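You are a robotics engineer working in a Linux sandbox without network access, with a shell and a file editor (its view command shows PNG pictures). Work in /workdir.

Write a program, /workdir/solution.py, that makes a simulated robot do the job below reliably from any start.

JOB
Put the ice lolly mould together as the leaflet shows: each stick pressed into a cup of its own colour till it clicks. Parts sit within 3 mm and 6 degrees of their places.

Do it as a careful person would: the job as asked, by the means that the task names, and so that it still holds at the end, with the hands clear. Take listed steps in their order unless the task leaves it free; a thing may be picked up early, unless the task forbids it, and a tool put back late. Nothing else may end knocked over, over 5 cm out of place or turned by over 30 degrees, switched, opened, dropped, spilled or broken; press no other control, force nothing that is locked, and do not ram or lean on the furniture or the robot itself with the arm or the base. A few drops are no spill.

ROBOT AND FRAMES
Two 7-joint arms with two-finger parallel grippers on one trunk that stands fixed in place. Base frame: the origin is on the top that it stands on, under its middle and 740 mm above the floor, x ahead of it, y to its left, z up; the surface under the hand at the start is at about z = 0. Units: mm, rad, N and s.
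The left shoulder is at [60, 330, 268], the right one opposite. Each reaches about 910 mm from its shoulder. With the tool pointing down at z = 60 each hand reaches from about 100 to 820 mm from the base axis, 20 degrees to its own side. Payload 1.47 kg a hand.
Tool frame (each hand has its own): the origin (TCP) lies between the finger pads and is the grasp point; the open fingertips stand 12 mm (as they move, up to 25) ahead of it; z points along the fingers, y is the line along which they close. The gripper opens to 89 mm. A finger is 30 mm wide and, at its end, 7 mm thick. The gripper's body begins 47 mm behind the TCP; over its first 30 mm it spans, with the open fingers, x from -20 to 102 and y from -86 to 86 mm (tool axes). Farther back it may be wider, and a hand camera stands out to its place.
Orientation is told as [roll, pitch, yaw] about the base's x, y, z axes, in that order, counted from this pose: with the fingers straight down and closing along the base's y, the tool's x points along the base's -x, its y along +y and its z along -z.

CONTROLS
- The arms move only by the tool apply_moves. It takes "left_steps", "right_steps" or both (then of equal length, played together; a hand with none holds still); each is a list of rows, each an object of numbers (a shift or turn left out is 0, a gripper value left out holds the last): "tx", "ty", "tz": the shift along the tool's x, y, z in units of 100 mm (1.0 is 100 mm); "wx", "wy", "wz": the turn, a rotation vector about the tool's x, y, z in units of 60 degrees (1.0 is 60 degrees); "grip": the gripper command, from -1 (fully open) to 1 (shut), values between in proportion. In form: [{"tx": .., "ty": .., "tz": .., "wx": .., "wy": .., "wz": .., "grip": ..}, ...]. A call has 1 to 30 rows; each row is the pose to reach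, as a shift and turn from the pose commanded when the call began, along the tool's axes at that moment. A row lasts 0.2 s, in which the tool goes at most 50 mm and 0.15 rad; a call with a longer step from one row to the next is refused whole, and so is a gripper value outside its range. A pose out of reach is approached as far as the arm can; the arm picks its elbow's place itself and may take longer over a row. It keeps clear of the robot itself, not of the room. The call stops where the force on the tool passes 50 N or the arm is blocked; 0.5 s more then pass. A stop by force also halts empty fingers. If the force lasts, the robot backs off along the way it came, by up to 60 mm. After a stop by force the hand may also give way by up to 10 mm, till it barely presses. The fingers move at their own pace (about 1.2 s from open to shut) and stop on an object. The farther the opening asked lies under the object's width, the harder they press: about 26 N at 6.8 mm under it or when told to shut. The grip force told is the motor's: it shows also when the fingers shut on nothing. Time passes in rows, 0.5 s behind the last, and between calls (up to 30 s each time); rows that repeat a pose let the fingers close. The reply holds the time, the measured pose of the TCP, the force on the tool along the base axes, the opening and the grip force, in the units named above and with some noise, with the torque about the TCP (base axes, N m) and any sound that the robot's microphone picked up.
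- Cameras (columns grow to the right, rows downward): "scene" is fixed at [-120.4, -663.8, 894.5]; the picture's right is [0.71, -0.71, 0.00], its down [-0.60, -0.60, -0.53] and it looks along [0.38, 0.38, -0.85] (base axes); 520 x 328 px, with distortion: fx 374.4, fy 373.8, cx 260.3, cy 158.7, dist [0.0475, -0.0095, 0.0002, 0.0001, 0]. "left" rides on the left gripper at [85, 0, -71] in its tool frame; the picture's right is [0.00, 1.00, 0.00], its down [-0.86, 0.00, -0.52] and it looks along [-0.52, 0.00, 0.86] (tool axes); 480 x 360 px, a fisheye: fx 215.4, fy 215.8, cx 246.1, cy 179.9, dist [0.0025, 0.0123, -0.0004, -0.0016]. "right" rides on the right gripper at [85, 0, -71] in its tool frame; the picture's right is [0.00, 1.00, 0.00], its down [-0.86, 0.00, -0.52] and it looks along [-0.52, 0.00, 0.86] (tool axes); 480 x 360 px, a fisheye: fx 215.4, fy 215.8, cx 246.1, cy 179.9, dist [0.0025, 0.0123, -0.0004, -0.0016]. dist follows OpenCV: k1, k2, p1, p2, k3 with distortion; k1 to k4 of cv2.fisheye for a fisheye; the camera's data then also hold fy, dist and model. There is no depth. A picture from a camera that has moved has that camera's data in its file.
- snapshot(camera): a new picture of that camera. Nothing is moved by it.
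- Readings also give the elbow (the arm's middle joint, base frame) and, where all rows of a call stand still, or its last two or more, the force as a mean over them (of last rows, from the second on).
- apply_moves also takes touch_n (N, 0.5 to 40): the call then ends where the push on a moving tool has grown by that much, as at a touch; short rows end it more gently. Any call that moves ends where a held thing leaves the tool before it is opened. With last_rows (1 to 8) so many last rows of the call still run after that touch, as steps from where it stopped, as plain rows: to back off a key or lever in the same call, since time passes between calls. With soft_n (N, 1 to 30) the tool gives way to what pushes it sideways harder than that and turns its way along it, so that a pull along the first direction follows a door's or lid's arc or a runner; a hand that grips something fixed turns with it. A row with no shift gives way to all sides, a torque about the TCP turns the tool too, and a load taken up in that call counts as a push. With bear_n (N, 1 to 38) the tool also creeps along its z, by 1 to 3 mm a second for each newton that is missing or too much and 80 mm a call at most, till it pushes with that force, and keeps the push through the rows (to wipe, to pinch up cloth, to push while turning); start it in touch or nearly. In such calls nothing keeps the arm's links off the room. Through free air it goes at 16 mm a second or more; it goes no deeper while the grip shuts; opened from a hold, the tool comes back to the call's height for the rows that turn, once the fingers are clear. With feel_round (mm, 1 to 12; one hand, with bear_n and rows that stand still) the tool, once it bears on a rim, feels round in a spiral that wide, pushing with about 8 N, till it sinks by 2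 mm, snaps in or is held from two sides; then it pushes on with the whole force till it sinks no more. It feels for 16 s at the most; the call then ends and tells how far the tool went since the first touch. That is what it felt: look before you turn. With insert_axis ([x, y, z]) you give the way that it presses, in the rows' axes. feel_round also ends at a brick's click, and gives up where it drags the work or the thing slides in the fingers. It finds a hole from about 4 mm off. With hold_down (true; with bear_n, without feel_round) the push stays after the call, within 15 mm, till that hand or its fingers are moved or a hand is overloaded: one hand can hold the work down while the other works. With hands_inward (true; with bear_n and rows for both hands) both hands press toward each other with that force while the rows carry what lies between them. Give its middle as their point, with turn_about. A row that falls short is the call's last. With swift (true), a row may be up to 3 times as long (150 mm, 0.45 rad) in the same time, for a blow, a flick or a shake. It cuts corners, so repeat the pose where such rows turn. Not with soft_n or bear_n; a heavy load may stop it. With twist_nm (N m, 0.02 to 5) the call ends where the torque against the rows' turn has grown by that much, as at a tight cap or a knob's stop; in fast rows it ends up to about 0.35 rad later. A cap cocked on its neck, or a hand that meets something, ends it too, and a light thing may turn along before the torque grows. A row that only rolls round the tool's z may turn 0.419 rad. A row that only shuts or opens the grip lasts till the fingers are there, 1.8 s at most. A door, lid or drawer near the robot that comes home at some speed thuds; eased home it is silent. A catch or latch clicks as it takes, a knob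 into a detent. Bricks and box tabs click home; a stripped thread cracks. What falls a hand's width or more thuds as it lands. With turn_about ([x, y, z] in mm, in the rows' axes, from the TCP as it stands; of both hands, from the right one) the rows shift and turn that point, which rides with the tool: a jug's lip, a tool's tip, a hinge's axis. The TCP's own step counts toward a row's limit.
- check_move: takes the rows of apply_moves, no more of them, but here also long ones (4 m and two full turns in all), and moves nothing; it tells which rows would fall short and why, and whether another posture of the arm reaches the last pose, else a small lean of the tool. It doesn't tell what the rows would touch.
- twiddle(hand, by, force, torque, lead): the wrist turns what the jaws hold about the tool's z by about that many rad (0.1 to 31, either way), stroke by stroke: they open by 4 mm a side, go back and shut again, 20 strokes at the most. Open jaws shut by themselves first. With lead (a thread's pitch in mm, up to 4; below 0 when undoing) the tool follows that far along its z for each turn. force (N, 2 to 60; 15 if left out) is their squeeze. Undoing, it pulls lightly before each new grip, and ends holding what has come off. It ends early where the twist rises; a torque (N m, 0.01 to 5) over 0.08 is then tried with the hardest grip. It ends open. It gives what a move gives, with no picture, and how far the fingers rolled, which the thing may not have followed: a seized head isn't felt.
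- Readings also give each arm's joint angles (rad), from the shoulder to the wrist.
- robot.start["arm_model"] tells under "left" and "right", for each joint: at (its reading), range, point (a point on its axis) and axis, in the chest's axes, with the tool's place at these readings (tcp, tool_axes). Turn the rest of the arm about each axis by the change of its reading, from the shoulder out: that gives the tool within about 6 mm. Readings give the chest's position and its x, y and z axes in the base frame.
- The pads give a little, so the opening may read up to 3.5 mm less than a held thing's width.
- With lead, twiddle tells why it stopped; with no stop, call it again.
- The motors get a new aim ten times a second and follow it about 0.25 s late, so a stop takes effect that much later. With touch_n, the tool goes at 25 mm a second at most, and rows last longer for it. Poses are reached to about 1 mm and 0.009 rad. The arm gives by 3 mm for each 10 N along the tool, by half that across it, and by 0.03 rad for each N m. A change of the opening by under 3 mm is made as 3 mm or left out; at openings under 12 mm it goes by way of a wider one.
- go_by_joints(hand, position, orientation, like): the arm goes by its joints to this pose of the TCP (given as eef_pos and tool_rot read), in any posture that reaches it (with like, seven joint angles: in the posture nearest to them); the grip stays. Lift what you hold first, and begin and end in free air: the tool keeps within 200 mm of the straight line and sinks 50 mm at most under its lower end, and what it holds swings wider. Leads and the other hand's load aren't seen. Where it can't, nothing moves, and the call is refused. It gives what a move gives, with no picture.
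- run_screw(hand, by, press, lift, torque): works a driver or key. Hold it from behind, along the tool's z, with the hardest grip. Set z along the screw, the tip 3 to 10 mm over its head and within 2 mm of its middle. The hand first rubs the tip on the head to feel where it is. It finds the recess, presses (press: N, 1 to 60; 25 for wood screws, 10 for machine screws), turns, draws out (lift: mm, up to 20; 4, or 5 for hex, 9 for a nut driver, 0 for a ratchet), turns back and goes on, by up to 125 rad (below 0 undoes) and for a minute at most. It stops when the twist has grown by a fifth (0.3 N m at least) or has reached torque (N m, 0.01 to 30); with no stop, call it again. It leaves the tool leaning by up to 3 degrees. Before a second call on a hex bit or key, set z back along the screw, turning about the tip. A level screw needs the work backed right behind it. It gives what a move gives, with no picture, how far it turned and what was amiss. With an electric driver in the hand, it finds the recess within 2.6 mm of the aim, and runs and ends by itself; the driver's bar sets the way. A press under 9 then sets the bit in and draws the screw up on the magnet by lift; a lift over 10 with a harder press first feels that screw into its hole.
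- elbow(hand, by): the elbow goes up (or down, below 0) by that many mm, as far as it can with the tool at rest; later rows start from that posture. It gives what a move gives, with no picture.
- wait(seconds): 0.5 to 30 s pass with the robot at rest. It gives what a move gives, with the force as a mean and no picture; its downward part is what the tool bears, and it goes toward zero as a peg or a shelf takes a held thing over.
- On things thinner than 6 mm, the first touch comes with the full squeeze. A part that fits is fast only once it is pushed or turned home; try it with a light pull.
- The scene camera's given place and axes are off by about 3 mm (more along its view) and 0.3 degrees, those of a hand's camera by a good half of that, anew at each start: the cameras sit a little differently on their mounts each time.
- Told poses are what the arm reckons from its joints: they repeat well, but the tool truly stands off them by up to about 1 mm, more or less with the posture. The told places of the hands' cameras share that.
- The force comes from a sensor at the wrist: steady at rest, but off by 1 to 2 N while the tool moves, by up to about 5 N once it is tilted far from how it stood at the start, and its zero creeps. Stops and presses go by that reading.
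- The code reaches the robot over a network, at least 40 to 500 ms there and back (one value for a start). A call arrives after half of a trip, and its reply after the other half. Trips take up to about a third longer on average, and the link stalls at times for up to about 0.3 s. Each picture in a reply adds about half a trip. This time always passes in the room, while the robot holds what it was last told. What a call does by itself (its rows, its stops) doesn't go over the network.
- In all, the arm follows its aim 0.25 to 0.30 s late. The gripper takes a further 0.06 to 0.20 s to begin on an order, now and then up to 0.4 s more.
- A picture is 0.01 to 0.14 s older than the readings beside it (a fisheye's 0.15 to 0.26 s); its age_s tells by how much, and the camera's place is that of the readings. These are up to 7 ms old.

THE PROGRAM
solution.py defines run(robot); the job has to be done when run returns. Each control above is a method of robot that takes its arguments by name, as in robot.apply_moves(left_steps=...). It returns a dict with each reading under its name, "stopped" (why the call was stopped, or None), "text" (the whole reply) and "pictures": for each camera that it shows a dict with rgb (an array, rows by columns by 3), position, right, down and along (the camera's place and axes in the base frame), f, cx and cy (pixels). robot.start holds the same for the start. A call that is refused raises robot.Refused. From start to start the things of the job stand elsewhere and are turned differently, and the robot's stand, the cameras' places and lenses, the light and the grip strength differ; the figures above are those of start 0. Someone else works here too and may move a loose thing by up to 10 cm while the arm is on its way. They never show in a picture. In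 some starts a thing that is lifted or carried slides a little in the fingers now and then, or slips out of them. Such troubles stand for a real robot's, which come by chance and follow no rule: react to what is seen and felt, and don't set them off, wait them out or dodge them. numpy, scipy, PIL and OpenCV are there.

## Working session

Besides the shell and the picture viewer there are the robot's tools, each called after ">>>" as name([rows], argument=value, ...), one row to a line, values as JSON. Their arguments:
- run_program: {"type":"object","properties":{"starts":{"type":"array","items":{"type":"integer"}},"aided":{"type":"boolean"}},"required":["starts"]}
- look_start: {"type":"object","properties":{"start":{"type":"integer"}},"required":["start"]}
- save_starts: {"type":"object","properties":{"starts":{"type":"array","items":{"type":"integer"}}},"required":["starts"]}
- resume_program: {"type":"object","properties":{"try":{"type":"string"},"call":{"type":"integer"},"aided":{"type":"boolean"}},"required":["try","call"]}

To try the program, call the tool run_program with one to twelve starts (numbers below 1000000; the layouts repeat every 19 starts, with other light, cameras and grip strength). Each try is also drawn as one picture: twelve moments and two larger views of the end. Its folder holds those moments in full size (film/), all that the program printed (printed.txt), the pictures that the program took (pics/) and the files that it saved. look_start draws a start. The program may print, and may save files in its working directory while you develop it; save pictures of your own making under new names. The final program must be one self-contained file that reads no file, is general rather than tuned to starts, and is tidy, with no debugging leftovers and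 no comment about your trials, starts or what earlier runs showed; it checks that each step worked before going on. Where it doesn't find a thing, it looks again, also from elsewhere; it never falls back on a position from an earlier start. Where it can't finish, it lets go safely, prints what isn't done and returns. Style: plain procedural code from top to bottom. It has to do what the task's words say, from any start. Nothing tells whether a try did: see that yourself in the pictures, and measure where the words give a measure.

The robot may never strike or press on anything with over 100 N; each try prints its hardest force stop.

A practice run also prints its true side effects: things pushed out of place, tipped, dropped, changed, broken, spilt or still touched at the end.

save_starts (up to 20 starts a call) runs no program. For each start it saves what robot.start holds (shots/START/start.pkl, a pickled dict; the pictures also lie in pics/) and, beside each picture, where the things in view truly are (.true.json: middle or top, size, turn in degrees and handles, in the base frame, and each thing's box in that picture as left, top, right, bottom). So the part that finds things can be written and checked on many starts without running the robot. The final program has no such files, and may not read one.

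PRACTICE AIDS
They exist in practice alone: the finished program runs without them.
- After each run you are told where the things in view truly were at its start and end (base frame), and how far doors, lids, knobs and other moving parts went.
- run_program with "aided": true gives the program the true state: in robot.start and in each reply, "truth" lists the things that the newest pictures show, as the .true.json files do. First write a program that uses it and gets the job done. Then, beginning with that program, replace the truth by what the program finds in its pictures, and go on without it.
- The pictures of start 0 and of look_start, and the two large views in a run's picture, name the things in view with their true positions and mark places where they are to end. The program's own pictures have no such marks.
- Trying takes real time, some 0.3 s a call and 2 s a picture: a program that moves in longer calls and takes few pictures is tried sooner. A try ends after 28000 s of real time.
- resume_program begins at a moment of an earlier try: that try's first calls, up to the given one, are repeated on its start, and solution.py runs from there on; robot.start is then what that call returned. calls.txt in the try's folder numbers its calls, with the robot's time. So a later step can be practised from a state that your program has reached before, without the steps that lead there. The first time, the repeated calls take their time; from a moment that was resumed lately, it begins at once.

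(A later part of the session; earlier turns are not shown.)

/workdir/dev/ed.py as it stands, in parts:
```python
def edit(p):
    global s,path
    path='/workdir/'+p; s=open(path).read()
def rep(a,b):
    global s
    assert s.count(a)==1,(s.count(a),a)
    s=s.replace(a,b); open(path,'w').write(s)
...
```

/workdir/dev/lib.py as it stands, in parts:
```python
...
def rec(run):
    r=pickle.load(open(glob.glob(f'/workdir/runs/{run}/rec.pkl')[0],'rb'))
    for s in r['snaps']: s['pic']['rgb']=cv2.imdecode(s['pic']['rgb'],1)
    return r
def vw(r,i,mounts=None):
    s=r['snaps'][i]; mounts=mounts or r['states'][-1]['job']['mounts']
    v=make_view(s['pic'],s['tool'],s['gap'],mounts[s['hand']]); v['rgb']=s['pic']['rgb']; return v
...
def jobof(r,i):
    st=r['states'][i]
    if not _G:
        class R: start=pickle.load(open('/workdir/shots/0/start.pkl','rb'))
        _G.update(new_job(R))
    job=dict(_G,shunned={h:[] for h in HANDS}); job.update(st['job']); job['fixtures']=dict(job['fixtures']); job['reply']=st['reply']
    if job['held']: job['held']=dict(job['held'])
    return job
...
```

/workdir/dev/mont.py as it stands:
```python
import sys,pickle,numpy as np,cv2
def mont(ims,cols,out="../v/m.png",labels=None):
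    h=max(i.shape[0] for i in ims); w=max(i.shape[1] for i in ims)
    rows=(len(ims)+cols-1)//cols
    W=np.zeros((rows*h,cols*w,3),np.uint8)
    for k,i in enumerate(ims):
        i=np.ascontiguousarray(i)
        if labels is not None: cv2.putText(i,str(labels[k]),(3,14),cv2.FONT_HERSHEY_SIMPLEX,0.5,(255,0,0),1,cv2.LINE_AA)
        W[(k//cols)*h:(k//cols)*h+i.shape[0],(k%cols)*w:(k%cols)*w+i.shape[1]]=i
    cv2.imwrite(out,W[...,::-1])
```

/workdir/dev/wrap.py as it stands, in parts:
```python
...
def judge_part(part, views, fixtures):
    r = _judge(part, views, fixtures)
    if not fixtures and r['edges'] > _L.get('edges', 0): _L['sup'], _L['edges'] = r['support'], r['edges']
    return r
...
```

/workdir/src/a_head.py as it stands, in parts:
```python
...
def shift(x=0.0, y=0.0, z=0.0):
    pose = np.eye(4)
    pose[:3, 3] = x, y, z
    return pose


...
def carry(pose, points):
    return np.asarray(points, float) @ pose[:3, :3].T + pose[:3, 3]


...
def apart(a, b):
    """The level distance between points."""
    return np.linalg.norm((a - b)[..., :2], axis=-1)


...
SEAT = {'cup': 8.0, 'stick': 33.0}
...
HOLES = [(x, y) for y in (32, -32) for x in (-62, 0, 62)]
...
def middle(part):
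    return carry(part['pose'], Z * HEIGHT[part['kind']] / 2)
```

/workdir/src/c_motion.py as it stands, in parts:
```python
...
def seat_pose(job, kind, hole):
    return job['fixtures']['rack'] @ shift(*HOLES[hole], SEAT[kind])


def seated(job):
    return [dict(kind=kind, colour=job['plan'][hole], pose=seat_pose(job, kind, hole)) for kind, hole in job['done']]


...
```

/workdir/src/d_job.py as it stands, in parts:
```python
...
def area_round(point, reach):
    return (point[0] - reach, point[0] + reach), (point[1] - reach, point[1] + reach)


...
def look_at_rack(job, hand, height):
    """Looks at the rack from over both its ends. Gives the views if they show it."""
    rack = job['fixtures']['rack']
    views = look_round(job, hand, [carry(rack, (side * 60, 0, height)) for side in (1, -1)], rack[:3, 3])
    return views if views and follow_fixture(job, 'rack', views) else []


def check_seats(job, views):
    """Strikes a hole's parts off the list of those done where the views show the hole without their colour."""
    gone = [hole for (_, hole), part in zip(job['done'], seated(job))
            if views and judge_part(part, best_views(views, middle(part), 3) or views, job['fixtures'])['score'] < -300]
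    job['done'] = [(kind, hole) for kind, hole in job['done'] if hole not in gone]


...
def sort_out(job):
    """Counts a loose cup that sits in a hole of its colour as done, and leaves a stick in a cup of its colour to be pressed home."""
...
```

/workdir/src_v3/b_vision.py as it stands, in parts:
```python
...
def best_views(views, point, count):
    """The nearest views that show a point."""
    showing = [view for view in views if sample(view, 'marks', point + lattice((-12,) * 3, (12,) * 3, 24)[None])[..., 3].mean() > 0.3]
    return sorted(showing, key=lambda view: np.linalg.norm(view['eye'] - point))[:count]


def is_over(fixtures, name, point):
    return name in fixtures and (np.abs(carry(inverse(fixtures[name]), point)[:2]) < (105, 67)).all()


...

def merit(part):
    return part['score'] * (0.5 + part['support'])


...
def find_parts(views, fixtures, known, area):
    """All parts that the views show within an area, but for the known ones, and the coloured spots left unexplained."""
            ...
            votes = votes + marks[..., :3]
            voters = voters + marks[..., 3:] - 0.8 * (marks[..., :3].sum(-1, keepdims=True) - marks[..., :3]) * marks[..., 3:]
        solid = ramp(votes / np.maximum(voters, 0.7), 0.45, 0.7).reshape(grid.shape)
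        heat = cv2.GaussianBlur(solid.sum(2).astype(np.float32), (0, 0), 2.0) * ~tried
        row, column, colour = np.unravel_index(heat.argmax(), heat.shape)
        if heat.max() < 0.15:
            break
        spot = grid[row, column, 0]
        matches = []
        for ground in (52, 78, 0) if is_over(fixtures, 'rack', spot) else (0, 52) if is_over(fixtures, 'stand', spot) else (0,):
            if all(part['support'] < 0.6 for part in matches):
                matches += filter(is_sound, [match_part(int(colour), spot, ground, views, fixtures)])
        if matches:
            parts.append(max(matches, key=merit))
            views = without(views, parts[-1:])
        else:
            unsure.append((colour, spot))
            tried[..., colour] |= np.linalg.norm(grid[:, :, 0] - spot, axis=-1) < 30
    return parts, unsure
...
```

```bash
cd /workdir/dev; cat > t51.py <<'E'
from lib import *
import re,sys
for run in sorted(glob.glob('/workdir/runs/01[458]_start*')):
    name=run.split('/')[-1]
    try: r=rec(name)
    except Exception as e: continue
    for line in open(run+'/log.txt'):
        m=re.search(r'check_seats -> (\d+) P(\d+) S(\d+)',line)
        if not m: continue
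        n,P,S=map(int,m.groups())
        job=jobof(r,S)
        if job['plan'] is None or n==0: continue
        k=2 if n==12 else 6
        views=[vw(r,i) for i in range(P-k+1,P+1)]
        out=[]
        for hole in range(6):
            p=dict(kind='cup',colour=job['plan'][hole],pose=seat_pose(job,'cup',hole))
            vs=best_views(views,middle(p),3) or views
            a=judge_part(p,vs,{}); b=judge_part(p,vs,job['fixtures'])
            tag='S' if ('stick',hole) in job['done'] else 'C' if ('cup',hole) in job['done'] else '-'
            out.append(f"{tag}{a['score']:.0f}/{b['support']:.2f}/{b['edges']:.0f}")
        print(name,n,' '.join(out))
E
python t51.py 2>&1 | tail -70
```

```text
015_start1 12 S1543/0.38/29 S1219/0.44/35 S1726/0.29/25 S1733/0.32/27 S1620/0.26/23 S1728/0.33/27
015_start10 12 S1644/0.31/27 S965/0.36/29 S1740/0.36/31 S1804/0.38/33 S1051/0.36/30 S1775/0.41/36
015_start13 4 C973/0.68/40 C884/0.61/43 C841/0.73/55 C857/0.75/51 --1567/0.00/0 --1586/0.00/0
015_start13 12 S959/0.32/21 S1219/0.45/37 S1804/0.25/21 S1295/0.28/22 S1269/0.39/34 S1810/0.36/31
015_start14 12 S1718/0.38/32 S837/0.37/30 S1824/0.38/33 S1452/0.27/20 S617/0.36/30 S1727/0.28/25
015_start16 12 S1741/0.39/34 S1342/0.32/27 S1731/0.35/27 S1772/0.36/31 S1712/0.38/33 S1699/0.37/32
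015_start18 12 S1140/0.28/22 S1239/0.36/28 S1763/0.28/24 S1130/0.22/16 S1118/0.31/26 S1743/0.23/19
015_start2 4 C934/0.70/31 C877/0.55/33 C1143/0.73/46 C1115/0.72/45 --1775/0.00/0 --1699/0.00/0
015_start2 10 S1283/0.22/13 S1176/0.31/17 S1329/0.35/22 S1291/0.31/20 C923/0.77/42 C708/0.61/37
015_start2 10 S1257/0.25/15 S1305/0.35/26 S1220/0.40/19 S1237/0.40/23 C952/0.56/38 C939/0.74/24
015_start2 12 S1748/0.28/24 S1738/0.37/34 S1766/0.40/35 S1678/0.26/22 S1305/0.39/33 S1792/0.42/37
015_start22 10 S1171/0.39/24 S1111/0.40/25 S831/0.58/18 S1222/0.30/18 C1357/0.79/48 C810/0.70/20
015_start22 12 S1741/0.38/32 S1714/0.32/28 S1712/0.37/32 S1604/0.28/24 S1266/0.38/30 S1693/0.31/27
015_start26 12 S1779/0.39/34 S1327/0.45/36 S1692/0.29/25 S1731/0.40/35 S1723/0.34/31 S1713/0.31/26
015_start30 12 S972/0.32/20 S1369/0.31/26 S1764/0.26/22 S1507/0.29/22 S1381/0.43/38 S1828/0.38/33
015_start4 5 C1044/0.70/36 C696/0.42/26 C1075/0.57/33 C914/0.52/34 C722/0.32/26 --1719/0.00/0
015_start4 12 S1696/0.35/28 S280/0.29/27 S1773/0.33/29 S1542/0.37/30 S-35/0.23/20 S1747/0.39/34
015_start8 12 S1773/0.39/34 S1613/0.32/28 S1797/0.40/35 S1667/0.27/23 S980/0.32/27 S1564/0.27/24
018_start16 3 C1113/0.62/25 C892/0.57/40 C834/0.68/44 --1346/0.00/0 --1783/0.00/0 --1736/0.00/0
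018_start16 7 S1198/0.38/23 C931/0.70/42 C1088/0.62/28 C743/0.44/20 C1062/0.61/39 C1178/0.62/28
018_start16 8 S1181/0.26/10 C1019/0.44/32 S1166/0.18/10 C572/0.49/12 C968/0.32/23 C842/0.28/18
018_start16 8 S1230/0.28/17 C1111/0.76/47 S1409/0.39/23 C952/0.73/35 C1099/0.70/43 C1098/0.75/40
018_start16 10 S1227/0.18/9 S931/0.22/15 S1248/0.21/13 S988/0.40/14 C952/0.68/39 C1078/0.68/40
018_start16 12 S1668/0.30/26 S1364/0.36/30 S1683/0.27/21 S1715/0.33/29 S1674/0.29/26 S1708/0.37/31
018_start26 1 C571/0.80/21 --1792/0.00/0 --1784/0.00/0 --837/0.00/0 --1778/0.00/0 --1757/0.00/0
018_start26 4 C867/0.54/33 C824/0.66/36 C1130/0.74/38 C848/0.75/40 -1093/0.85/48 --1806/0.00/0
018_start26 5 C905/0.80/30 C1066/0.77/43 C654/0.78/47 C844/0.70/22 -1014/0.80/45 C955/0.57/32
018_start26 5 C1052/0.73/45 C1119/0.74/46 C865/0.87/46 C1006/0.73/37 -859/0.63/43 C1002/0.85/43
018_start26 5 C583/0.80/18 C927/0.67/43 C648/0.71/47 C563/0.85/23 -1024/0.74/49 C1053/0.74/49
018_start26 5 C883/0.57/36 C821/0.64/35 C1099/0.72/32 C820/0.75/39 -1054/0.83/44 C1179/0.80/30
018_start26 5 C1500/0.79/51 C1069/0.77/43 C719/0.72/42 C872/0.66/23 -1006/0.73/42 C976/0.52/25
018_start26 5 C1051/0.78/48 C1115/0.75/46 C925/0.87/38 C1041/0.73/40 -875/0.63/40 C1032/0.85/43
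018_start26 7 S733/0.54/17 C906/0.65/42 S1214/0.26/17 C579/0.85/23 -1033/0.71/46 C1037/0.73/49
018_start30 2 C1016/0.74/44 C909/0.61/39 --1524/0.00/0 --1462/0.00/0 --1655/0.00/0 --1645/0.00/0
018_start30 12 S989/0.36/22 S1320/0.32/25 S1759/0.27/24 S1537/0.30/23 S1429/0.43/39 S1817/0.39/34
018_start43 3 C1251/0.82/50 C935/0.82/47 C966/0.84/48 --1789/0.00/0 --1790/0.00/0 --1812/0.00/0
018_start43 9 S1316/0.23/16 S1205/0.38/23 S1236/0.30/14 C927/0.79/42 C1010/0.82/39 C1077/0.77/39
018_start43 11 S1296/0.37/22 S878/0.37/23 S1382/0.46/29 C936/0.78/40 S1295/0.34/23 S1415/0.36/27
018_start43 11 S1336/0.39/25 S1294/0.38/22 S825/0.51/16 C992/0.81/46 S1396/0.39/23 S1599/0.35/20
018_start43 12 S1626/0.31/26 S1308/0.31/26 S1693/0.29/23 S1759/0.35/31 S1680/0.28/24 S1707/0.39/33
018_start47 12 S1735/0.35/30 S1461/0.39/33 S1690/0.27/22 S1714/0.29/25 S1688/0.32/27 S1721/0.35/30
018_start50 7 S1431/0.40/19 C886/0.47/27 C1383/0.31/20 C995/0.80/33 C1045/0.65/42 C1187/0.83/47
018_start50 10 S1211/0.49/29 S997/0.39/24 S1425/0.35/21 S1272/0.36/22 C866/0.71/37 C1147/0.80/35
018_start50 11 S768/0.32/9 S1257/0.28/19 S1358/0.32/21 S755/0.38/13 C995/0.58/35 S1240/0.47/30
018_start50 12 S1596/0.29/25 S945/0.38/29 S1672/0.27/23 S1746/0.36/31 S1643/0.40/35 S1745/0.39/33
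```

```bash
cd /workdir; awk '$1>120 && $1<175' runs/018_start26/log.txt | cut -c1-330 | head -50; cat dev/wrap.py | grep -n "REFUSED" 
```

```text
 129.4 c74      close_on -> True gap 23.9 off [0.1, 0.5, -0.7]
 132.3 c77      see_held -> right gr-cup[233.0, 112.0, 135.0] t1 y95 sup0.91 sc47 ERR[0.2, 0.2, -0.6] dt1 dy-0 w24 z[-0.0, -0.0, -1.0] tip[-0.3, -0.1, 58.8] gap 23.9 P15 S3
 132.3 c78    check: right hand would fall short: row 7 (row 7: the arm would meet the robot's body; short by 7.0 mm and 0.0 rad; another posture of the arm reaches the last pose)
 132.3 c79    check: right hand would fall short: row 9 (row 9: the arm would meet the robot's body; short by 7.0 mm and 0.0 rad; another posture of the arm reaches the last pose)
 132.3 c80    check: right hand would fall short: row 11, 12, 13, 14, 15 (row 11: the arm would meet the robot's body; short by 9.0 mm and 0.14 rad; another posture of the arm reaches the last pose)
 132.3 c81    check: right hand would fall short: row 15, 16, 17 (row 15: the arm would meet the robot's body; short by 24.0 mm and 0.0 rad; another posture of the arm reaches the last pose)
 135.1 c83    REFUSED go_by_joints it found no way there; nothing moved
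 136.7 c85    REFUSED go_by_joints it found no way there; nothing moved
 141.4 c88    REFUSED go_by_joints it found no way there; nothing moved
 141.4 c89    check: right hand would fall short: row 8 (row 8: the arm would meet the robot's body; short by 22.0 mm and 0.0 rad; another posture of the arm reaches the last pose)
 141.4 c90    check: right hand would fall short: row 9 (row 9: the arm would meet the robot's body; short by 23.0 mm and 0.0 rad; another posture of the arm reaches the last pose)
 141.4 c91    check: right hand would fall short: row 11, 12, 13, 14 (row 11: joint 3, 7 at its end (1 is at the shoulder); short by 26.0 mm and 0.227 rad; another posture of the arm reaches the last pose)
 141.4 c92    check: right hand would fall short: row 11, 12, 13, 14, 15 (row 11: joint 3, 7 at its end (1 is at the shoulder); short by 36.0 mm and 0.209 rad; another posture of the arm reaches the last pose)
 143.7 c94    REFUSED go_by_joints it found no way there; nothing moved
 145.2 c96    REFUSED go_by_joints it found no way there; nothing moved
 145.2 c96    travel -> FAILED right [189.0, -203.0, 162.0] z[0.0, 0.0, -1.0]
 145.2 c96    seat_held -> OUT OF REACH
 145.2 c97    check: right hand would fall short: row 8 (row 8: the arm would meet the robot's body; short by 10.0 mm and 0.0 rad; another posture of the arm reaches the last pose)
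 145.2 c98    check: right hand would fall short: row 9 (row 9: the arm would meet the robot's body; short by 22.0 mm and 0.0 rad; another posture of the arm reaches the last pose)
 145.2 c99    check: right hand would fall short: row 8, 9, 10, 11, 12, 13, 14 (row 8: joint 2, 7 at its end (1 is at the shoulder); short by 13.0 mm and 0.14 rad; another posture of the arm reaches the last pose)
 145.2 c100   check: right hand would fall short: row 8, 9, 10, 11, 12, 13, 14, 15 (row 8: joint 2, 7 at its end (1 is at the shoulder); short by 44.0 mm and 0.401 rad; another posture of the arm reaches the last pose)
 147.6 c102   REFUSED go_by_joints it found no way there; nothing moved
 149.1 c104   REFUSED go_by_joints it found no way there; nothing moved
 150.6 c106   REFUSED go_by_joints it found no way there; nothing moved
 150.6 c107   check: right hand would fall short: row 8 (row 8: the arm would meet the robot's body; short by 10.0 mm and 0.0 rad; another posture of the arm reaches the last pose)
 150.6 c108   check: right hand would fall short: row 9 (row 9: the arm would meet the robot's body; short by 22.0 mm and 0.0 rad; another posture of the arm reaches the last pose)
 150.6 c109   check: right hand would fall short: row 8, 9, 10, 11, 12, 13, 14 (row 8: joint 2, 7 at its end (1 is at the shoulder); short by 13.0 mm and 0.14 rad; another posture of the arm reaches the last pose)
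 150.6 c110   check: right hand would fall short: row 8, 9, 10, 11, 12, 13, 14, 15 (row 8: joint 2, 7 at its end (1 is at the shoulder); short by 44.0 mm and 0.401 rad; another posture of the arm reaches the last pose)
 152.9 c112   REFUSED go_by_joints it found no way there; nothing moved
 154.4 c114   REFUSED go_by_joints it found no way there; nothing moved
 155.9 c116   REFUSED go_by_joints it found no way there; nothing moved
 155.9 c116   travel -> FAILED right [188.0, -203.0, 162.0] z[-0.0, -0.0, -1.0]
 155.9 c116   seat_held -> OUT OF REACH
 155.9 c116   hand_over w41 z[0.0, 1.0, -0.0] tip[0.0, 8.0, 31.0] S4
 164.1 c119     check: left hand would fall short: row 7, 8 (row 7: joint 2, 7 at its end (1 is at the shoulder); short by 40.0 mm and 0.401 rad; another posture of the arm reaches the last pose)
 164.1 c120     check: left hand would fall short: row 8, 9, 10 (row 8: joint 2, 7 at its end (1 is at the shoulder); short by 31.0 mm and 0.349 rad; another posture of the arm reaches the last pose)
 173.9 c126     see_held -> right gr-cup[305.0, 69.0, 215.0] t45 y-0 sup0.82 sc64 ERR[0.7, 1.0, -0.0] dt0 dy-0 w24 z[-0.0, -0.01, -1.0] tip[-0.9, -0.5, 58.1] gap 23.9 P17 S5
93:                _log('REFUSED', name, str(e)[:200]); raise
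```

```bash
cd /workdir; cp -r src src_v4; cat dev/ed.py; python - <<'E'
import re
p='/workdir/src/b_vision.py'; s=open(p).read()
old='''def merit(part):'''
new='''def match_seat(colour, spot, views, rack):
    """A cup of a colour that sits in the hole nearest to a spot."""
    pose = min((rack @ shift(*hole, SEAT['cup']) for hole in HOLES), key=lambda seat: apart(seat[:3, 3], spot))
    return judge_part(dict(kind='cup', colour=colour, pose=pose), best_views(views, carry(pose, 65 * Z), 3) or views, {})


def merit(part):'''
assert old in s; s=s.replace(old,new,1)
old='''        matches = []
        for ground in (52, 78, 0) if is_over(fixtures, 'rack', spot) else (0, 52) if is_over(fixtures, 'stand', spot) else (0,):
'''
new='''        matches, grounds = [], (0, 52) if is_over(fixtures, 'stand', spot) else (0,)
        if is_over(fixtures, 'rack', spot):
            matches, grounds = list(filter(is_sound, [match_seat(int(colour), spot, views, fixtures['rack'])])), (52, 78, 0)
        for ground in grounds:
'''
assert old in s; s=s.replace(old,new,1)
open(p,'w').write(s)
p='/workdir/src/d_job.py'; s=open(p).read()
old=s[s.index("    gone = [hole for (_, hole), part in zip"):s.index("    job['done'] = [(kind, hole) for kind, hole in job['done'] if hole not in gone]")]
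new='''    rack = job['fixtures']['rack']
    gone = [hole for kind, hole in job['done'] if views and kind == 'cup'
            and match_seat(job['plan'][hole], carry(rack, (*HOLES[hole], 0)), views, rack)['score'] < -650]
'''
s=s.replace(old,new,1)
open(p,'w').write(s)
E
cd dev; cat > t52.py <<'E'
from lib import *
r=rec('018_start26')
for S,Ps in ((42,range(70,76)),(44,(76,77)),(46,(79,80)),(48,(82,83)),(50,(84,85)),(54,(89,90))):
    job=jobof(r,S); views=[vw(r,i) for i in Ps]
    spot=carry(job['fixtures']['rack'],(0,-32,0))
    f,u=find_parts(views,job['fixtures'],seated(job),area_round(spot,140))
    print(S,[(p['kind'],p['colour'],middle(p).round().tolist(),round(p['support'],2)) for p in f],u)
    job['loose']=f; sort_out(job); print(job['done'])
E
python t52.py
```

```text
def edit(p):
    global s,path
    path='/workdir/'+p; s=open(path).read()
def rep(a,b):
    global s
    assert s.count(a)==1,(s.count(a),a)
    s=s.replace(a,b); open(path,'w').write(s)
def cut(a,b,new):
    global s
    assert s.count(a)==1,(s.count(a),a)
    i=s.index(a); j=s.index(b,i) if b else len(s); s=s[:i]+new+s[j:]; open(path,'w').write(s)
42 [('stick', 1, [341.0, -403.0, 53.0], np.float64(0.84)), ('stick', 0, [261.0, -392.0, 54.0], np.float64(0.85)), ('cup', 0, [248.0, -270.0, 45.0], np.float64(0.66))] []
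[('cup', 0), ('cup', 2), ('cup', 1), ('cup', 3), ('cup', 4)]
44 [('stick', 0, [262.0, -393.0, 53.0], np.float64(0.96)), ('stick', 1, [342.0, -404.0, 52.0], np.float64(0.93)), ('cup', 0, [248.0, -270.0, 45.0], np.float64(0.67))] []
[('cup', 0), ('cup', 2), ('cup', 1), ('cup', 3), ('cup', 4)]
46 [('stick', 0, [262.0, -390.0, 55.0], np.float64(0.88)), ('stick', 1, [342.0, -402.0, 52.0], np.float64(0.93)), ('cup', 0, [248.0, -269.0, 45.0], np.float64(0.68)), ('stick', 2, [254.0, -436.0, 71.0], np.float64(0.67))] []
[('cup', 0), ('cup', 2), ('cup', 1), ('cup', 3), ('cup', 4)]
48 [('stick', 0, [262.0, -392.0, 54.0], np.float64(0.94)), ('cup', 0, [249.0, -269.0, 45.0], np.float64(0.72)), ('stick', 1, [342.0, -403.0, 52.0], np.float64(0.83))] []
[('cup', 0), ('cup', 2), ('cup', 1), ('cup', 3), ('cup', 4)]
50 [('stick', 0, [261.0, -391.0, 53.0], np.float64(0.88)), ('stick', 1, [342.0, -403.0, 51.0], np.float64(0.82)), ('cup', 0, [249.0, -269.0, 45.0], np.float64(0.69))] []
[('cup', 0), ('cup', 2), ('cup', 1), ('cup', 3), ('cup', 4)]
54 [('stick', 0, [262.0, -393.0, 52.0], np.float64(0.96)), ('stick', 1, [343.0, -404.0, 51.0], np.float64(0.91)), ('cup', 0, [248.0, -269.0, 45.0], np.float64(0.66))] []
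[('cup', 0), ('cup', 2), ('cup', 1), ('cup', 3), ('cup', 4)]
```

```bash
cd /workdir/dev; python - <<'E'
exec(open('ed.py').read())
edit('src/b_vision.py')
rep('''    return judge_part(dict(kind='cup', colour=colour, pose=pose), best_views(views, carry(pose, 65 * Z), 3) or views, {})
''','''    part, views = dict(kind='cup', colour=colour, pose=pose), best_views(views, carry(pose, 65 * Z), 3) or views
    return dict(judge_part(part, views, dict(rack=rack)), score=judge_part(part, views, {})['score'])
''')
E
python t52.py | cut -c1-250; cat wrap.py | sed -n 1,140p; cat ../mk.sh
```

```text
42 [('stick', 1, [341.0, -403.0, 53.0], np.float64(0.84)), ('stick', 0, [261.0, -392.0, 54.0], np.float64(0.85)), ('cup', 0, [248.0, -270.0, 45.0], np.float64(0.85))] []
[('cup', 0), ('cup', 2), ('cup', 1), ('cup', 3), ('cup', 4)]
44 [('stick', 0, [262.0, -393.0, 53.0], np.float64(0.96)), ('stick', 1, [342.0, -404.0, 52.0], np.float64(0.93)), ('cup', 0, [248.0, -270.0, 45.0], np.float64(0.85))] []
[('cup', 0), ('cup', 2), ('cup', 1), ('cup', 3), ('cup', 4)]
46 [('stick', 0, [262.0, -390.0, 55.0], np.float64(0.88)), ('stick', 1, [342.0, -402.0, 52.0], np.float64(0.93)), ('cup', 0, [248.0, -269.0, 45.0], np.float64(0.86)), ('stick', 2, [254.0, -436.0, 71.0], np.float64(0.67))] []
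[('cup', 0), ('cup', 2), ('cup', 1), ('cup', 3), ('cup', 4)]
48 [('stick', 0, [262.0, -392.0, 54.0], np.float64(0.94)), ('cup', 0, [249.0, -269.0, 45.0], np.float64(0.88)), ('stick', 1, [342.0, -403.0, 52.0], np.float64(0.83))] []
[('cup', 0), ('cup', 2), ('cup', 1), ('cup', 3), ('cup', 4)]
50 [('stick', 0, [261.0, -391.0, 53.0], np.float64(0.88)), ('stick', 1, [342.0, -403.0, 51.0], np.float64(0.82)), ('cup', 0, [249.0, -269.0, 45.0], np.float64(0.84))] []
[('cup', 0), ('cup', 2), ('cup', 1), ('cup', 3), ('cup', 4)]
54 [('stick', 0, [262.0, -393.0, 52.0], np.float64(0.96)), ('stick', 1, [343.0, -404.0, 51.0], np.float64(0.91)), ('cup', 0, [248.0, -269.0, 45.0], np.float64(0.81))] []
[('cup', 0), ('cup', 2), ('cup', 1), ('cup', 3), ('cup', 4)]


# ======== development logging only ========
import pickle as _pk, time as _tm, traceback as _tb
_L = dict(f=None, depth=0, truth=None, snaps=[], job=None, states=[], calls=0, faults=0)
FAULT = 0.0
def _log(*a):
    job = _L['job']
    _L['f'].write(f"{job['reply']['time'] if job else 0:6.1f} c{_L['calls']:<4d}" + '  ' * _L['depth'] + ' '.join(str(x) for x in a) + '\n'); _L['f'].flush()
def _v(v, n=1): return np.round(np.asarray(v, float), n).tolist()
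def _p(part):
    pose = part['pose']; c = middle(part); tilt = np.degrees(np.arccos(np.clip(pose[2, 2], -1, 1))); yaw = np.degrees(np.arctan2(pose[1, 0], pose[0, 0]))
    s = f"{COLOURS[part['colour']][:2]}-{part['kind']}{_v(c, 0)} t{tilt:.0f} y{yaw:.0f} sup{part.get('support', 0):.2f} sc{part.get('score', 0):.0f}"
    ts = [t for t in _L['truth'] or [] if t['name'] == f"{COLOURS[part['colour']]} lolly {part['kind']}"]
    if ts:
        t = min(ts, key=lambda t: np.linalg.norm(c - t['centre']))
        s += f" ERR{_v(c - t['centre'])} dt{tilt - t['tilt']:.0f} dy{(yaw - t['yaw'] + 90) % 180 - 90:.0f}"
    return s
def _g(g): a = g['pose']; return f"w{g['width']} z{_v(a[:3, 2], 2)} tip{_v(a[:3, 3] + tip_reach(g['width']) * a[:3, 2])}"
def _fx(job, name):
    if name not in job['fixtures']: return 'none'
    p = job['fixtures'][name]; yaw = np.degrees(np.arctan2(p[1, 0], p[0, 0])); s = f"{_v(p[:2, 3])} y{yaw:.1f}"
    ts = [t for t in _L['truth'] or [] if t['name'] == {'rack': 'lolly rack', 'stand': 'lolly stick board'}.get(name)]
    return s + (f" ERR{_v(p[:2, 3] - ts[0]['centre'][:2])} {(yaw - ts[0]['yaw'] + 90) % 180 - 90:.1f}" if ts else '')
def _wrap(name, before=None, after=None):
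    f = globals().get(name)
    if f is None: return
    def g(*a, **k):
        _L['job'] = a[0]
        if before: _log(name, before(*a, **k)); _L['depth'] += 1
        try: r = f(*a, **k)
        except Dropped:
            if name == 'fill': _log('fill -> DROPPED')
            raise
        finally:
            if before: _L['depth'] -= 1
        t = after(r, *a, **k) if after else None
        if t is not None: _log(name, '->', t)
        return r
    globals()[name] = g
def _state(job):
    import copy
    _L['states'].append(dict(calls=_L['calls'], snaps=len(_L['snaps']), job=copy.deepcopy({k: v for k, v in job.items() if k not in ('robot', 'grasps', 'trunk', 'reply')}), reply={k: v for k, v in job['reply'].items() if k not in ('pictures', 'text', 'truth')}))
    return f"S{len(_L['states']) - 1}"
def _held(job):
    h = job['held']
    if not h: return 'NOTHING HELD'
    return h['hand'] + ' ' + _p(dict(h['part'], pose=tool(job, h['hand']) @ inverse(h['grasp']['pose']), support=_L.get('sup', 0), score=_L.get('edges', 0))) + ' ' + _g(h['grasp']) + f" gap {gap(job, h['hand'])} P{len(_L['snaps']) - 1}"
_judge = judge_part
def judge_part(part, views, fixtures):
    r = _judge(part, views, fixtures)
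    if not fixtures and r['edges'] > _L.get('edges', 0): _L['sup'], _L['edges'] = r['support'], r['edges']
    return r
_wrap('fill', lambda job, kind, hole: f"{kind} {hole} {COLOURS[job['plan'][hole]]} {_state(job)}", lambda r, *a: str(r).upper() if r != 'seated' else r)
_wrap('survey', lambda job: job['surveys'], lambda r, job: f"rack {_fx(job, 'rack')} stand {_fx(job, 'stand')} leaflet {_fx(job, 'leaflet')} plan {job['plan']} loose {len(job['loose'])} unsure {[(c, _v(s[:2], 0)) for c, s in job['unsure']]} mounts {[_v(m[:3, 3]) for m in job['mounts'].values()]}")
_wrap('look_closely', None, lambda r, job, hand, p: f"{hand} {_v(p, 0)} views {len(r)} P{len(_L['snaps']) - 1} loose {len(job['loose'])} " + ' | '.join(_p(q) for q in job['loose'] if np.linalg.norm((middle(q) - p)[:2]) < 45) + ' ' + _state(job))
_wrap('pick_up', lambda job, way, views: f"{way['hand']} cost {way['cost']:.1f} {_g(way['grasp'])} spare {way['spare']} skew {np.degrees(angle_between(way['aim'], way['grasp']['pose'])):.0f}", lambda r, *a: None if r == 'held' else r.upper())
_wrap('close_on', None, lambda r, job, hand, goal, grasp, spare: f"{r} gap {gap(job, hand)} off {_v((inverse(goal) @ tool(job, hand))[:3, 3])}")
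_see = see_held
def see_held(job, views, **k):
    _L['sup'] = _L['edges'] = 0
    if job['held']: _state(job)
    r = _see(job, views, **k); _log('see_held ->', _held(job), f"S{len(_L['states']) - 1}"); return r
_wrap('hand_over', lambda job, takers: _g(takers[0][1]) + ' ' + _state(job), lambda r, *a: None if r else 'FAILED')
_wrap('seat_held', None, lambda r, *a: None if r == 'seated' else r.upper())
for _n in ('lower_cup', 'press_stick', 'press_home'): _wrap(_n, None, lambda r, job, *a: f"{r} rack {_fx(job, 'rack')}")
_hov = height_over
def height_over(job, hand, goal):
    _log('off', _v(tool(job, hand)[:3, 3] - goal[:3, 3]), 'F', job['reply'][hand + '_ft_force']); return _hov(job, hand, goal)
_wrap('check_seats', None, lambda r, job, views: f"{len(job['done'])} P{len(_L['snaps']) - 1} {_state(job)}")
_wrap('travel', None, lambda r, job, hand, goal, *a, **k: None if r else f"FAILED {hand} {_v(goal[:3, 3], 0)} z{_v(goal[:3, 2], 2)}")
_wrap('follow_fixture', None, lambda r, job, name, views, *a: None if r else f"LOST {name}")
_wrap('put_down', lambda job: 'PUT DOWN', lambda r, job: r)
def _moved(truth):
    for t in truth or []:
        if 'centre' in t and not t['name'].endswith(('cup', 'stick')):
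            old = _L.setdefault('where', {}).get(t['name']); _L['where'][t['name']] = t
            if old and np.linalg.norm(np.array(old['centre']) - t['centre']) > 5: _log('TRUTH MOVED', t['name'], old['centre'], old.get('yaw'), '->', t['centre'], t.get('yaw'))
class _Robot:
    def __init__(self, robot): self.r = robot; self.start = robot.start; self.Refused = robot.Refused
    def __getattr__(self, name):
        def call(**k):
            _L['calls'] += 1
            job = _L['job']
            if FAULT and name == 'apply_moves' and job and job['held'] and job['held']['hand'] + '_steps' in k and 'touch_n' not in k and 'bear_n' not in k:
                key = job['held']['hand'] + '_steps'; rows = k[key]
                if len(rows) > 3 and 'grip' not in rows[0] and _L['faults'] < 4 and _RNG.random() < FAULT:
                    _L['faults'] += 1; n = max(1, int(len(rows) * _RNG.random() ** 0.4 + 0.5)); _L['calls'] += 2
                    r = self.r.apply_moves(**{key: rows[:n]}); self.r.apply_moves(**{key: [dict(grip=grip_value(job['held']['grasp']['width'] + 22))]})
                    _log('INJECTED DROP', r[job['held']['hand'] + '_eef_pos']); return self.r.apply_moves(**{key: [dict(grip=1.0)]})
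            try: r = getattr(self.r, name)(**k)
            except self.r.Refused as e:
                _log('REFUSED', name, str(e)[:200]); raise
            if name == 'snapshot':
                job = _L['job']; h = k['camera']; _moved(r.get('truth')); _L['truth'] = r.get('truth')
                if h != 'scene':
                    pic = dict(r['pictures'][h]); pic['rgb'] = cv2.imencode('.png', pic['rgb'])[1]
                    _L['snaps'].append(dict(pic=pic, hand=h, tool=tool(job, h), gap=gap(job, h), truth=r.get('truth'), calls=_L['calls']))
            elif name == 'check_move':
                if 'every row is in reach' not in r: _log('check:', r['text'][:230].replace('\n', ' '))
            else:
                hs = [h for h in HANDS if h + '_steps' in k or k.get('hand') == h]
                if name == 'go_by_joints': _log('go_by_joints', hs, _v(k['position'], 0), 'like', _v(k.get('like', [])), 'q', _v(r[hs[0] + '_joint angles']))
                if r.get('stopped') or 'heard' in r: _log('stop:' if r.get('stopped') else 'sound:', str(r.get('stopped'))[:70], r.get('heard', ''), [(r[h + '_eef_pos'], r[h + '_ft_force']) for h in hs])
            return r
        return call
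_run = run
def run(robot):
    global _RNG; _RNG = np.random.default_rng(int(abs(robot.start['left_eef_pos'][0] * 1000 + robot.start['pictures']['scene']['f'] * 77)))
    _L['f'] = open('log.txt', 'w'); t0 = _tm.process_time(); t1 = _tm.time()
    try: _run(_Robot(robot))
    except Exception: _log(_tb.format_exc()); print('EXCEPTION')
    _log('END cpu %.0f real %.0f' % (_tm.process_time() - t0, _tm.time() - t1), 'done', len(_L['job']['done']))
    _pk.dump(dict(snaps=_L['snaps'], states=_L['states']), open('rec.pkl', 'wb'))
#!/bin/bash
cd /workdir
if [ "$1" = final ]; then cat src/[a-d]_*.py > solution.py; else cat src/[a-d]_*.py dev/wrap.py > solution.py; fi
python -c "import ast;ast.parse(open('solution.py').read())" && wc -l solution.py
```

```bash
cd /workdir; ./mk.sh final; python -m pyflakes solution.py 2>&1 | head; awk '{ if (length($0)>120) n++; if (length($0)>130) m++ } END {print n, m}' solution.py; awk 'length($0)>125 {print FILENAME":"FNR": "length($0)}' solution.py | wc -l; python - <<'E'
import ast,re
s=open('/workdir/solution.py').read()
t=ast.parse(s)
names=[n.name for n in t.body if isinstance(n,(ast.FunctionDef,ast.ClassDef))]+[x.id for n in t.body if isinstance(n,ast.Assign) for tt in n.targets for x in ast.walk(tt) if isinstance(x,ast.Name)]
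for n in names:
    c=len(re.findall(r'\b'+n+r'\b',s))
    if c<2: print('unused',n)
top=set(names)
for f in t.body:
    if isinstance(f,ast.FunctionDef):
        args={a.arg for a in f.args.args}
        loads={x.id for x in ast.walk(f) if isinstance(x,ast.Name) and isinstance(x.ctx,ast.Load)}
        stores={x.id for x in ast.walk(f) if isinstance(x,ast.Name) and isinstance(x.ctx,ast.Store)}
        if (args|stores)-loads-{'_'}: print(f.name,'unused',(args|stores)-loads-{'_'})
        if (args|stores)&top: print(f.name,'shadows',(args|stores)&top)
E
awk 'length($0)>120 {print FNR": "$0}' solution.py
```

```text
1542 solution.py
python3.13: No module named pyflakes
38 10
19
tip_reach shadows {'gap'}
make_view shadows {'gap', 'tool'}
evidence shadows {'other'}
part_outline shadows {'run'}
read_leaflet shadows {'between'}
113:                        + [row for y in (40, -40) for x in (-72, 0, 72) for row in rectangle(x, y, 56, 12, 5.5, 1, -1, 4)]
133:              for width, near, far, thick in ((16, 0, 8, 7), (16, 8, 20, 10), (16, 20, 42, 13), (16, 42, 56, 25), (11, 56, 90, 52))]
172:     """Prepares a picture. 'marks' tells how orange, green and purple a pixel is, and whether it shows the table's things."""
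196:     tint = cv2.GaussianBlur(red - yellow, (0, 0), 0.8) - (np.median((red - yellow)[pale]) if pale.sum() > 2000 else -0.02)
291:     """How far along each normal the picture has an edge, of a colour or of any kind, and how far that can be trusted."""
318:     """Draws a part's outline onto the edges in the views. Stiffness holds it to its first pose, along and about its own axes."""
358:     showing = [view for view in views if sample(view, 'marks', point + lattice((-12,) * 3, (12,) * 3, 24)[None])[..., 3].mean() > 0.3]
367:     """The part that best explains the colour near a spot, out of all the ways that it can rest on a ground that high."""
460:             voters = voters + marks[..., 3:] - 0.8 * (marks[..., :3].sum(-1, keepdims=True) - marks[..., :3]) * marks[..., 3:]
469:             matches, grounds = list(filter(is_sound, [match_seat(int(colour), spot, views, fixtures['rack'])])), (52, 78, 0)
497:                 weights = trust / (1 + (offsets / (0.3 * reach)) ** 2) * (200 / np.linalg.norm(points - view['eye'], axis=1)) ** 2
560:         grid = np.stack(np.meshgrid(np.arange(x0 - 140, x1 + 141, 2.0), np.arange(y0 - 140, y1 + 141, 2.0), height), -1)[:, :, 0]
574:         fits.append(fit_fixture(pose, edges, best_views(views, carry(pose, edges[0, 2] * Z), 3) or views, (5, 3, 2), riders))
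582:     share = sum(sample(view, 'clutter', grid) for view in views) / (0.5 + sum(sample(view, 'marks', grid)[..., 3] for view in views))
588:     """Finds the leaflet by its plan from above. Gives its pose, the plan's colours (back row first, left to right) and a score."""
591:     between = np.array([(126 + 21.5 * i, 64.5 + 22.5 * j, 0) for i in range(-3, 4) for j in range(-2, 3) if i % 2 or j % 2 == 0])
641:         joints = np.clip(joints + change / np.maximum(1, 2 * np.abs(change).max(1, keepdims=True)), low + 0.04, high - 0.04)
703:         rows.append(dict(zip(('tx', 'ty', 'tz', 'wx', 'wy', 'wz'), np.r_[pose[:3, 3] / 100, last * 3 / np.pi].tolist())))
772:     """How high the TCP must be for the gripper and what it holds to pass over all things, turned as in any of the poses."""
774:     points = np.vstack([lattice(low, high, 200) * (1, side, 1) for low, high in gripper_boxes(0, FULL_GAP) for side in (1, -1)])
790:         way = [start, up] + [outside(job, pose, radius) for pose in [up] + between(up, over, 88, 0.41, spin)] + [over, goal]
881:     """All grasps of a part, as poses of the tool in the part's frame, in which the fingers meet only the place meant."""
955:             costs[i] = [crowding(room_for(grasp, seat @ flip, 12, points)) + 3 * lean + 25 * max(0, lean - 0.2) for flip in flips]
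968:     return np.array([point_room(grasp['pose'], gripper_boxes(grasp['width'], grasp['width'] + 18), points) for grasp in taker])
1016:             found, better = find_fixture(edges, views, area_round(old[:2, 3], 130), np.arctan2(old[1, 0], old[0, 0]), riders)
1101:     """Counts a loose cup that sits in a hole of its colour as done, and leaves a stick in a cup of its colour to be pressed home."""
1151:     """Measures how the part sits in the fingers. But for a fresh grasp, it is first expected to have slid down at most."""
1159:     swung = [pinch @ turn(axis, angle) @ inverse(pinch) @ known for axis in (X, Y, Z) for angle in (-0.45, -0.2, 0.2, 0.45)]
1163:             fits += [judge_part(fit_part(dict(held['part'], pose=pose), views, {}, (6, 4, 3, 2), stiffness), views, {}) for pose in poses]
1203:     """The cheapest way to pick one of some parts up, or None. Finer variants are searched while all ways are awkward."""
1301:         if room < 0 or not in_reach(job, taker, [goal @ shift(z=-45), goal]) or not close_on(job, taker, goal, grasp, 22):
1374:     """Feels with shut fingers for a stick that stands in a cup, and presses it down. Tells whether one is home there."""
1379:     ways = sorted((cost, hand, i) for hand in HANDS for i, cost in enumerate(strain(job, hand, goals) + room) if np.isfinite(cost))
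1427:     for goal in [shift(x, y, height) @ turn(Z, yaw) @ DOWN for x, y, _ in spots[np.argsort(costs)[:6]] for yaw in (0, 1.5, -1.5)]:
1447:                           in ways_on(job, kind, grasp, np.where(leans < 0.3, leans, np.inf)) if ways_on(job, kind, one, seats[hand])]
1480:     seats = seat_costs(dict(job, loose=[one for one in job['loose'] if all(one is not part for part in parts)]), kind, hole)
1498:     arms = {hand: dict(model, chest=chest, shoulder=chest + model['point'][0]) for hand, model in robot.start['arm_model'].items()}
1504:                 fixtures={}, printed=None, plan=None, loose=[], unsure=[], done=[], held=None, clicked=False, least_room=1, surveys=0,
```

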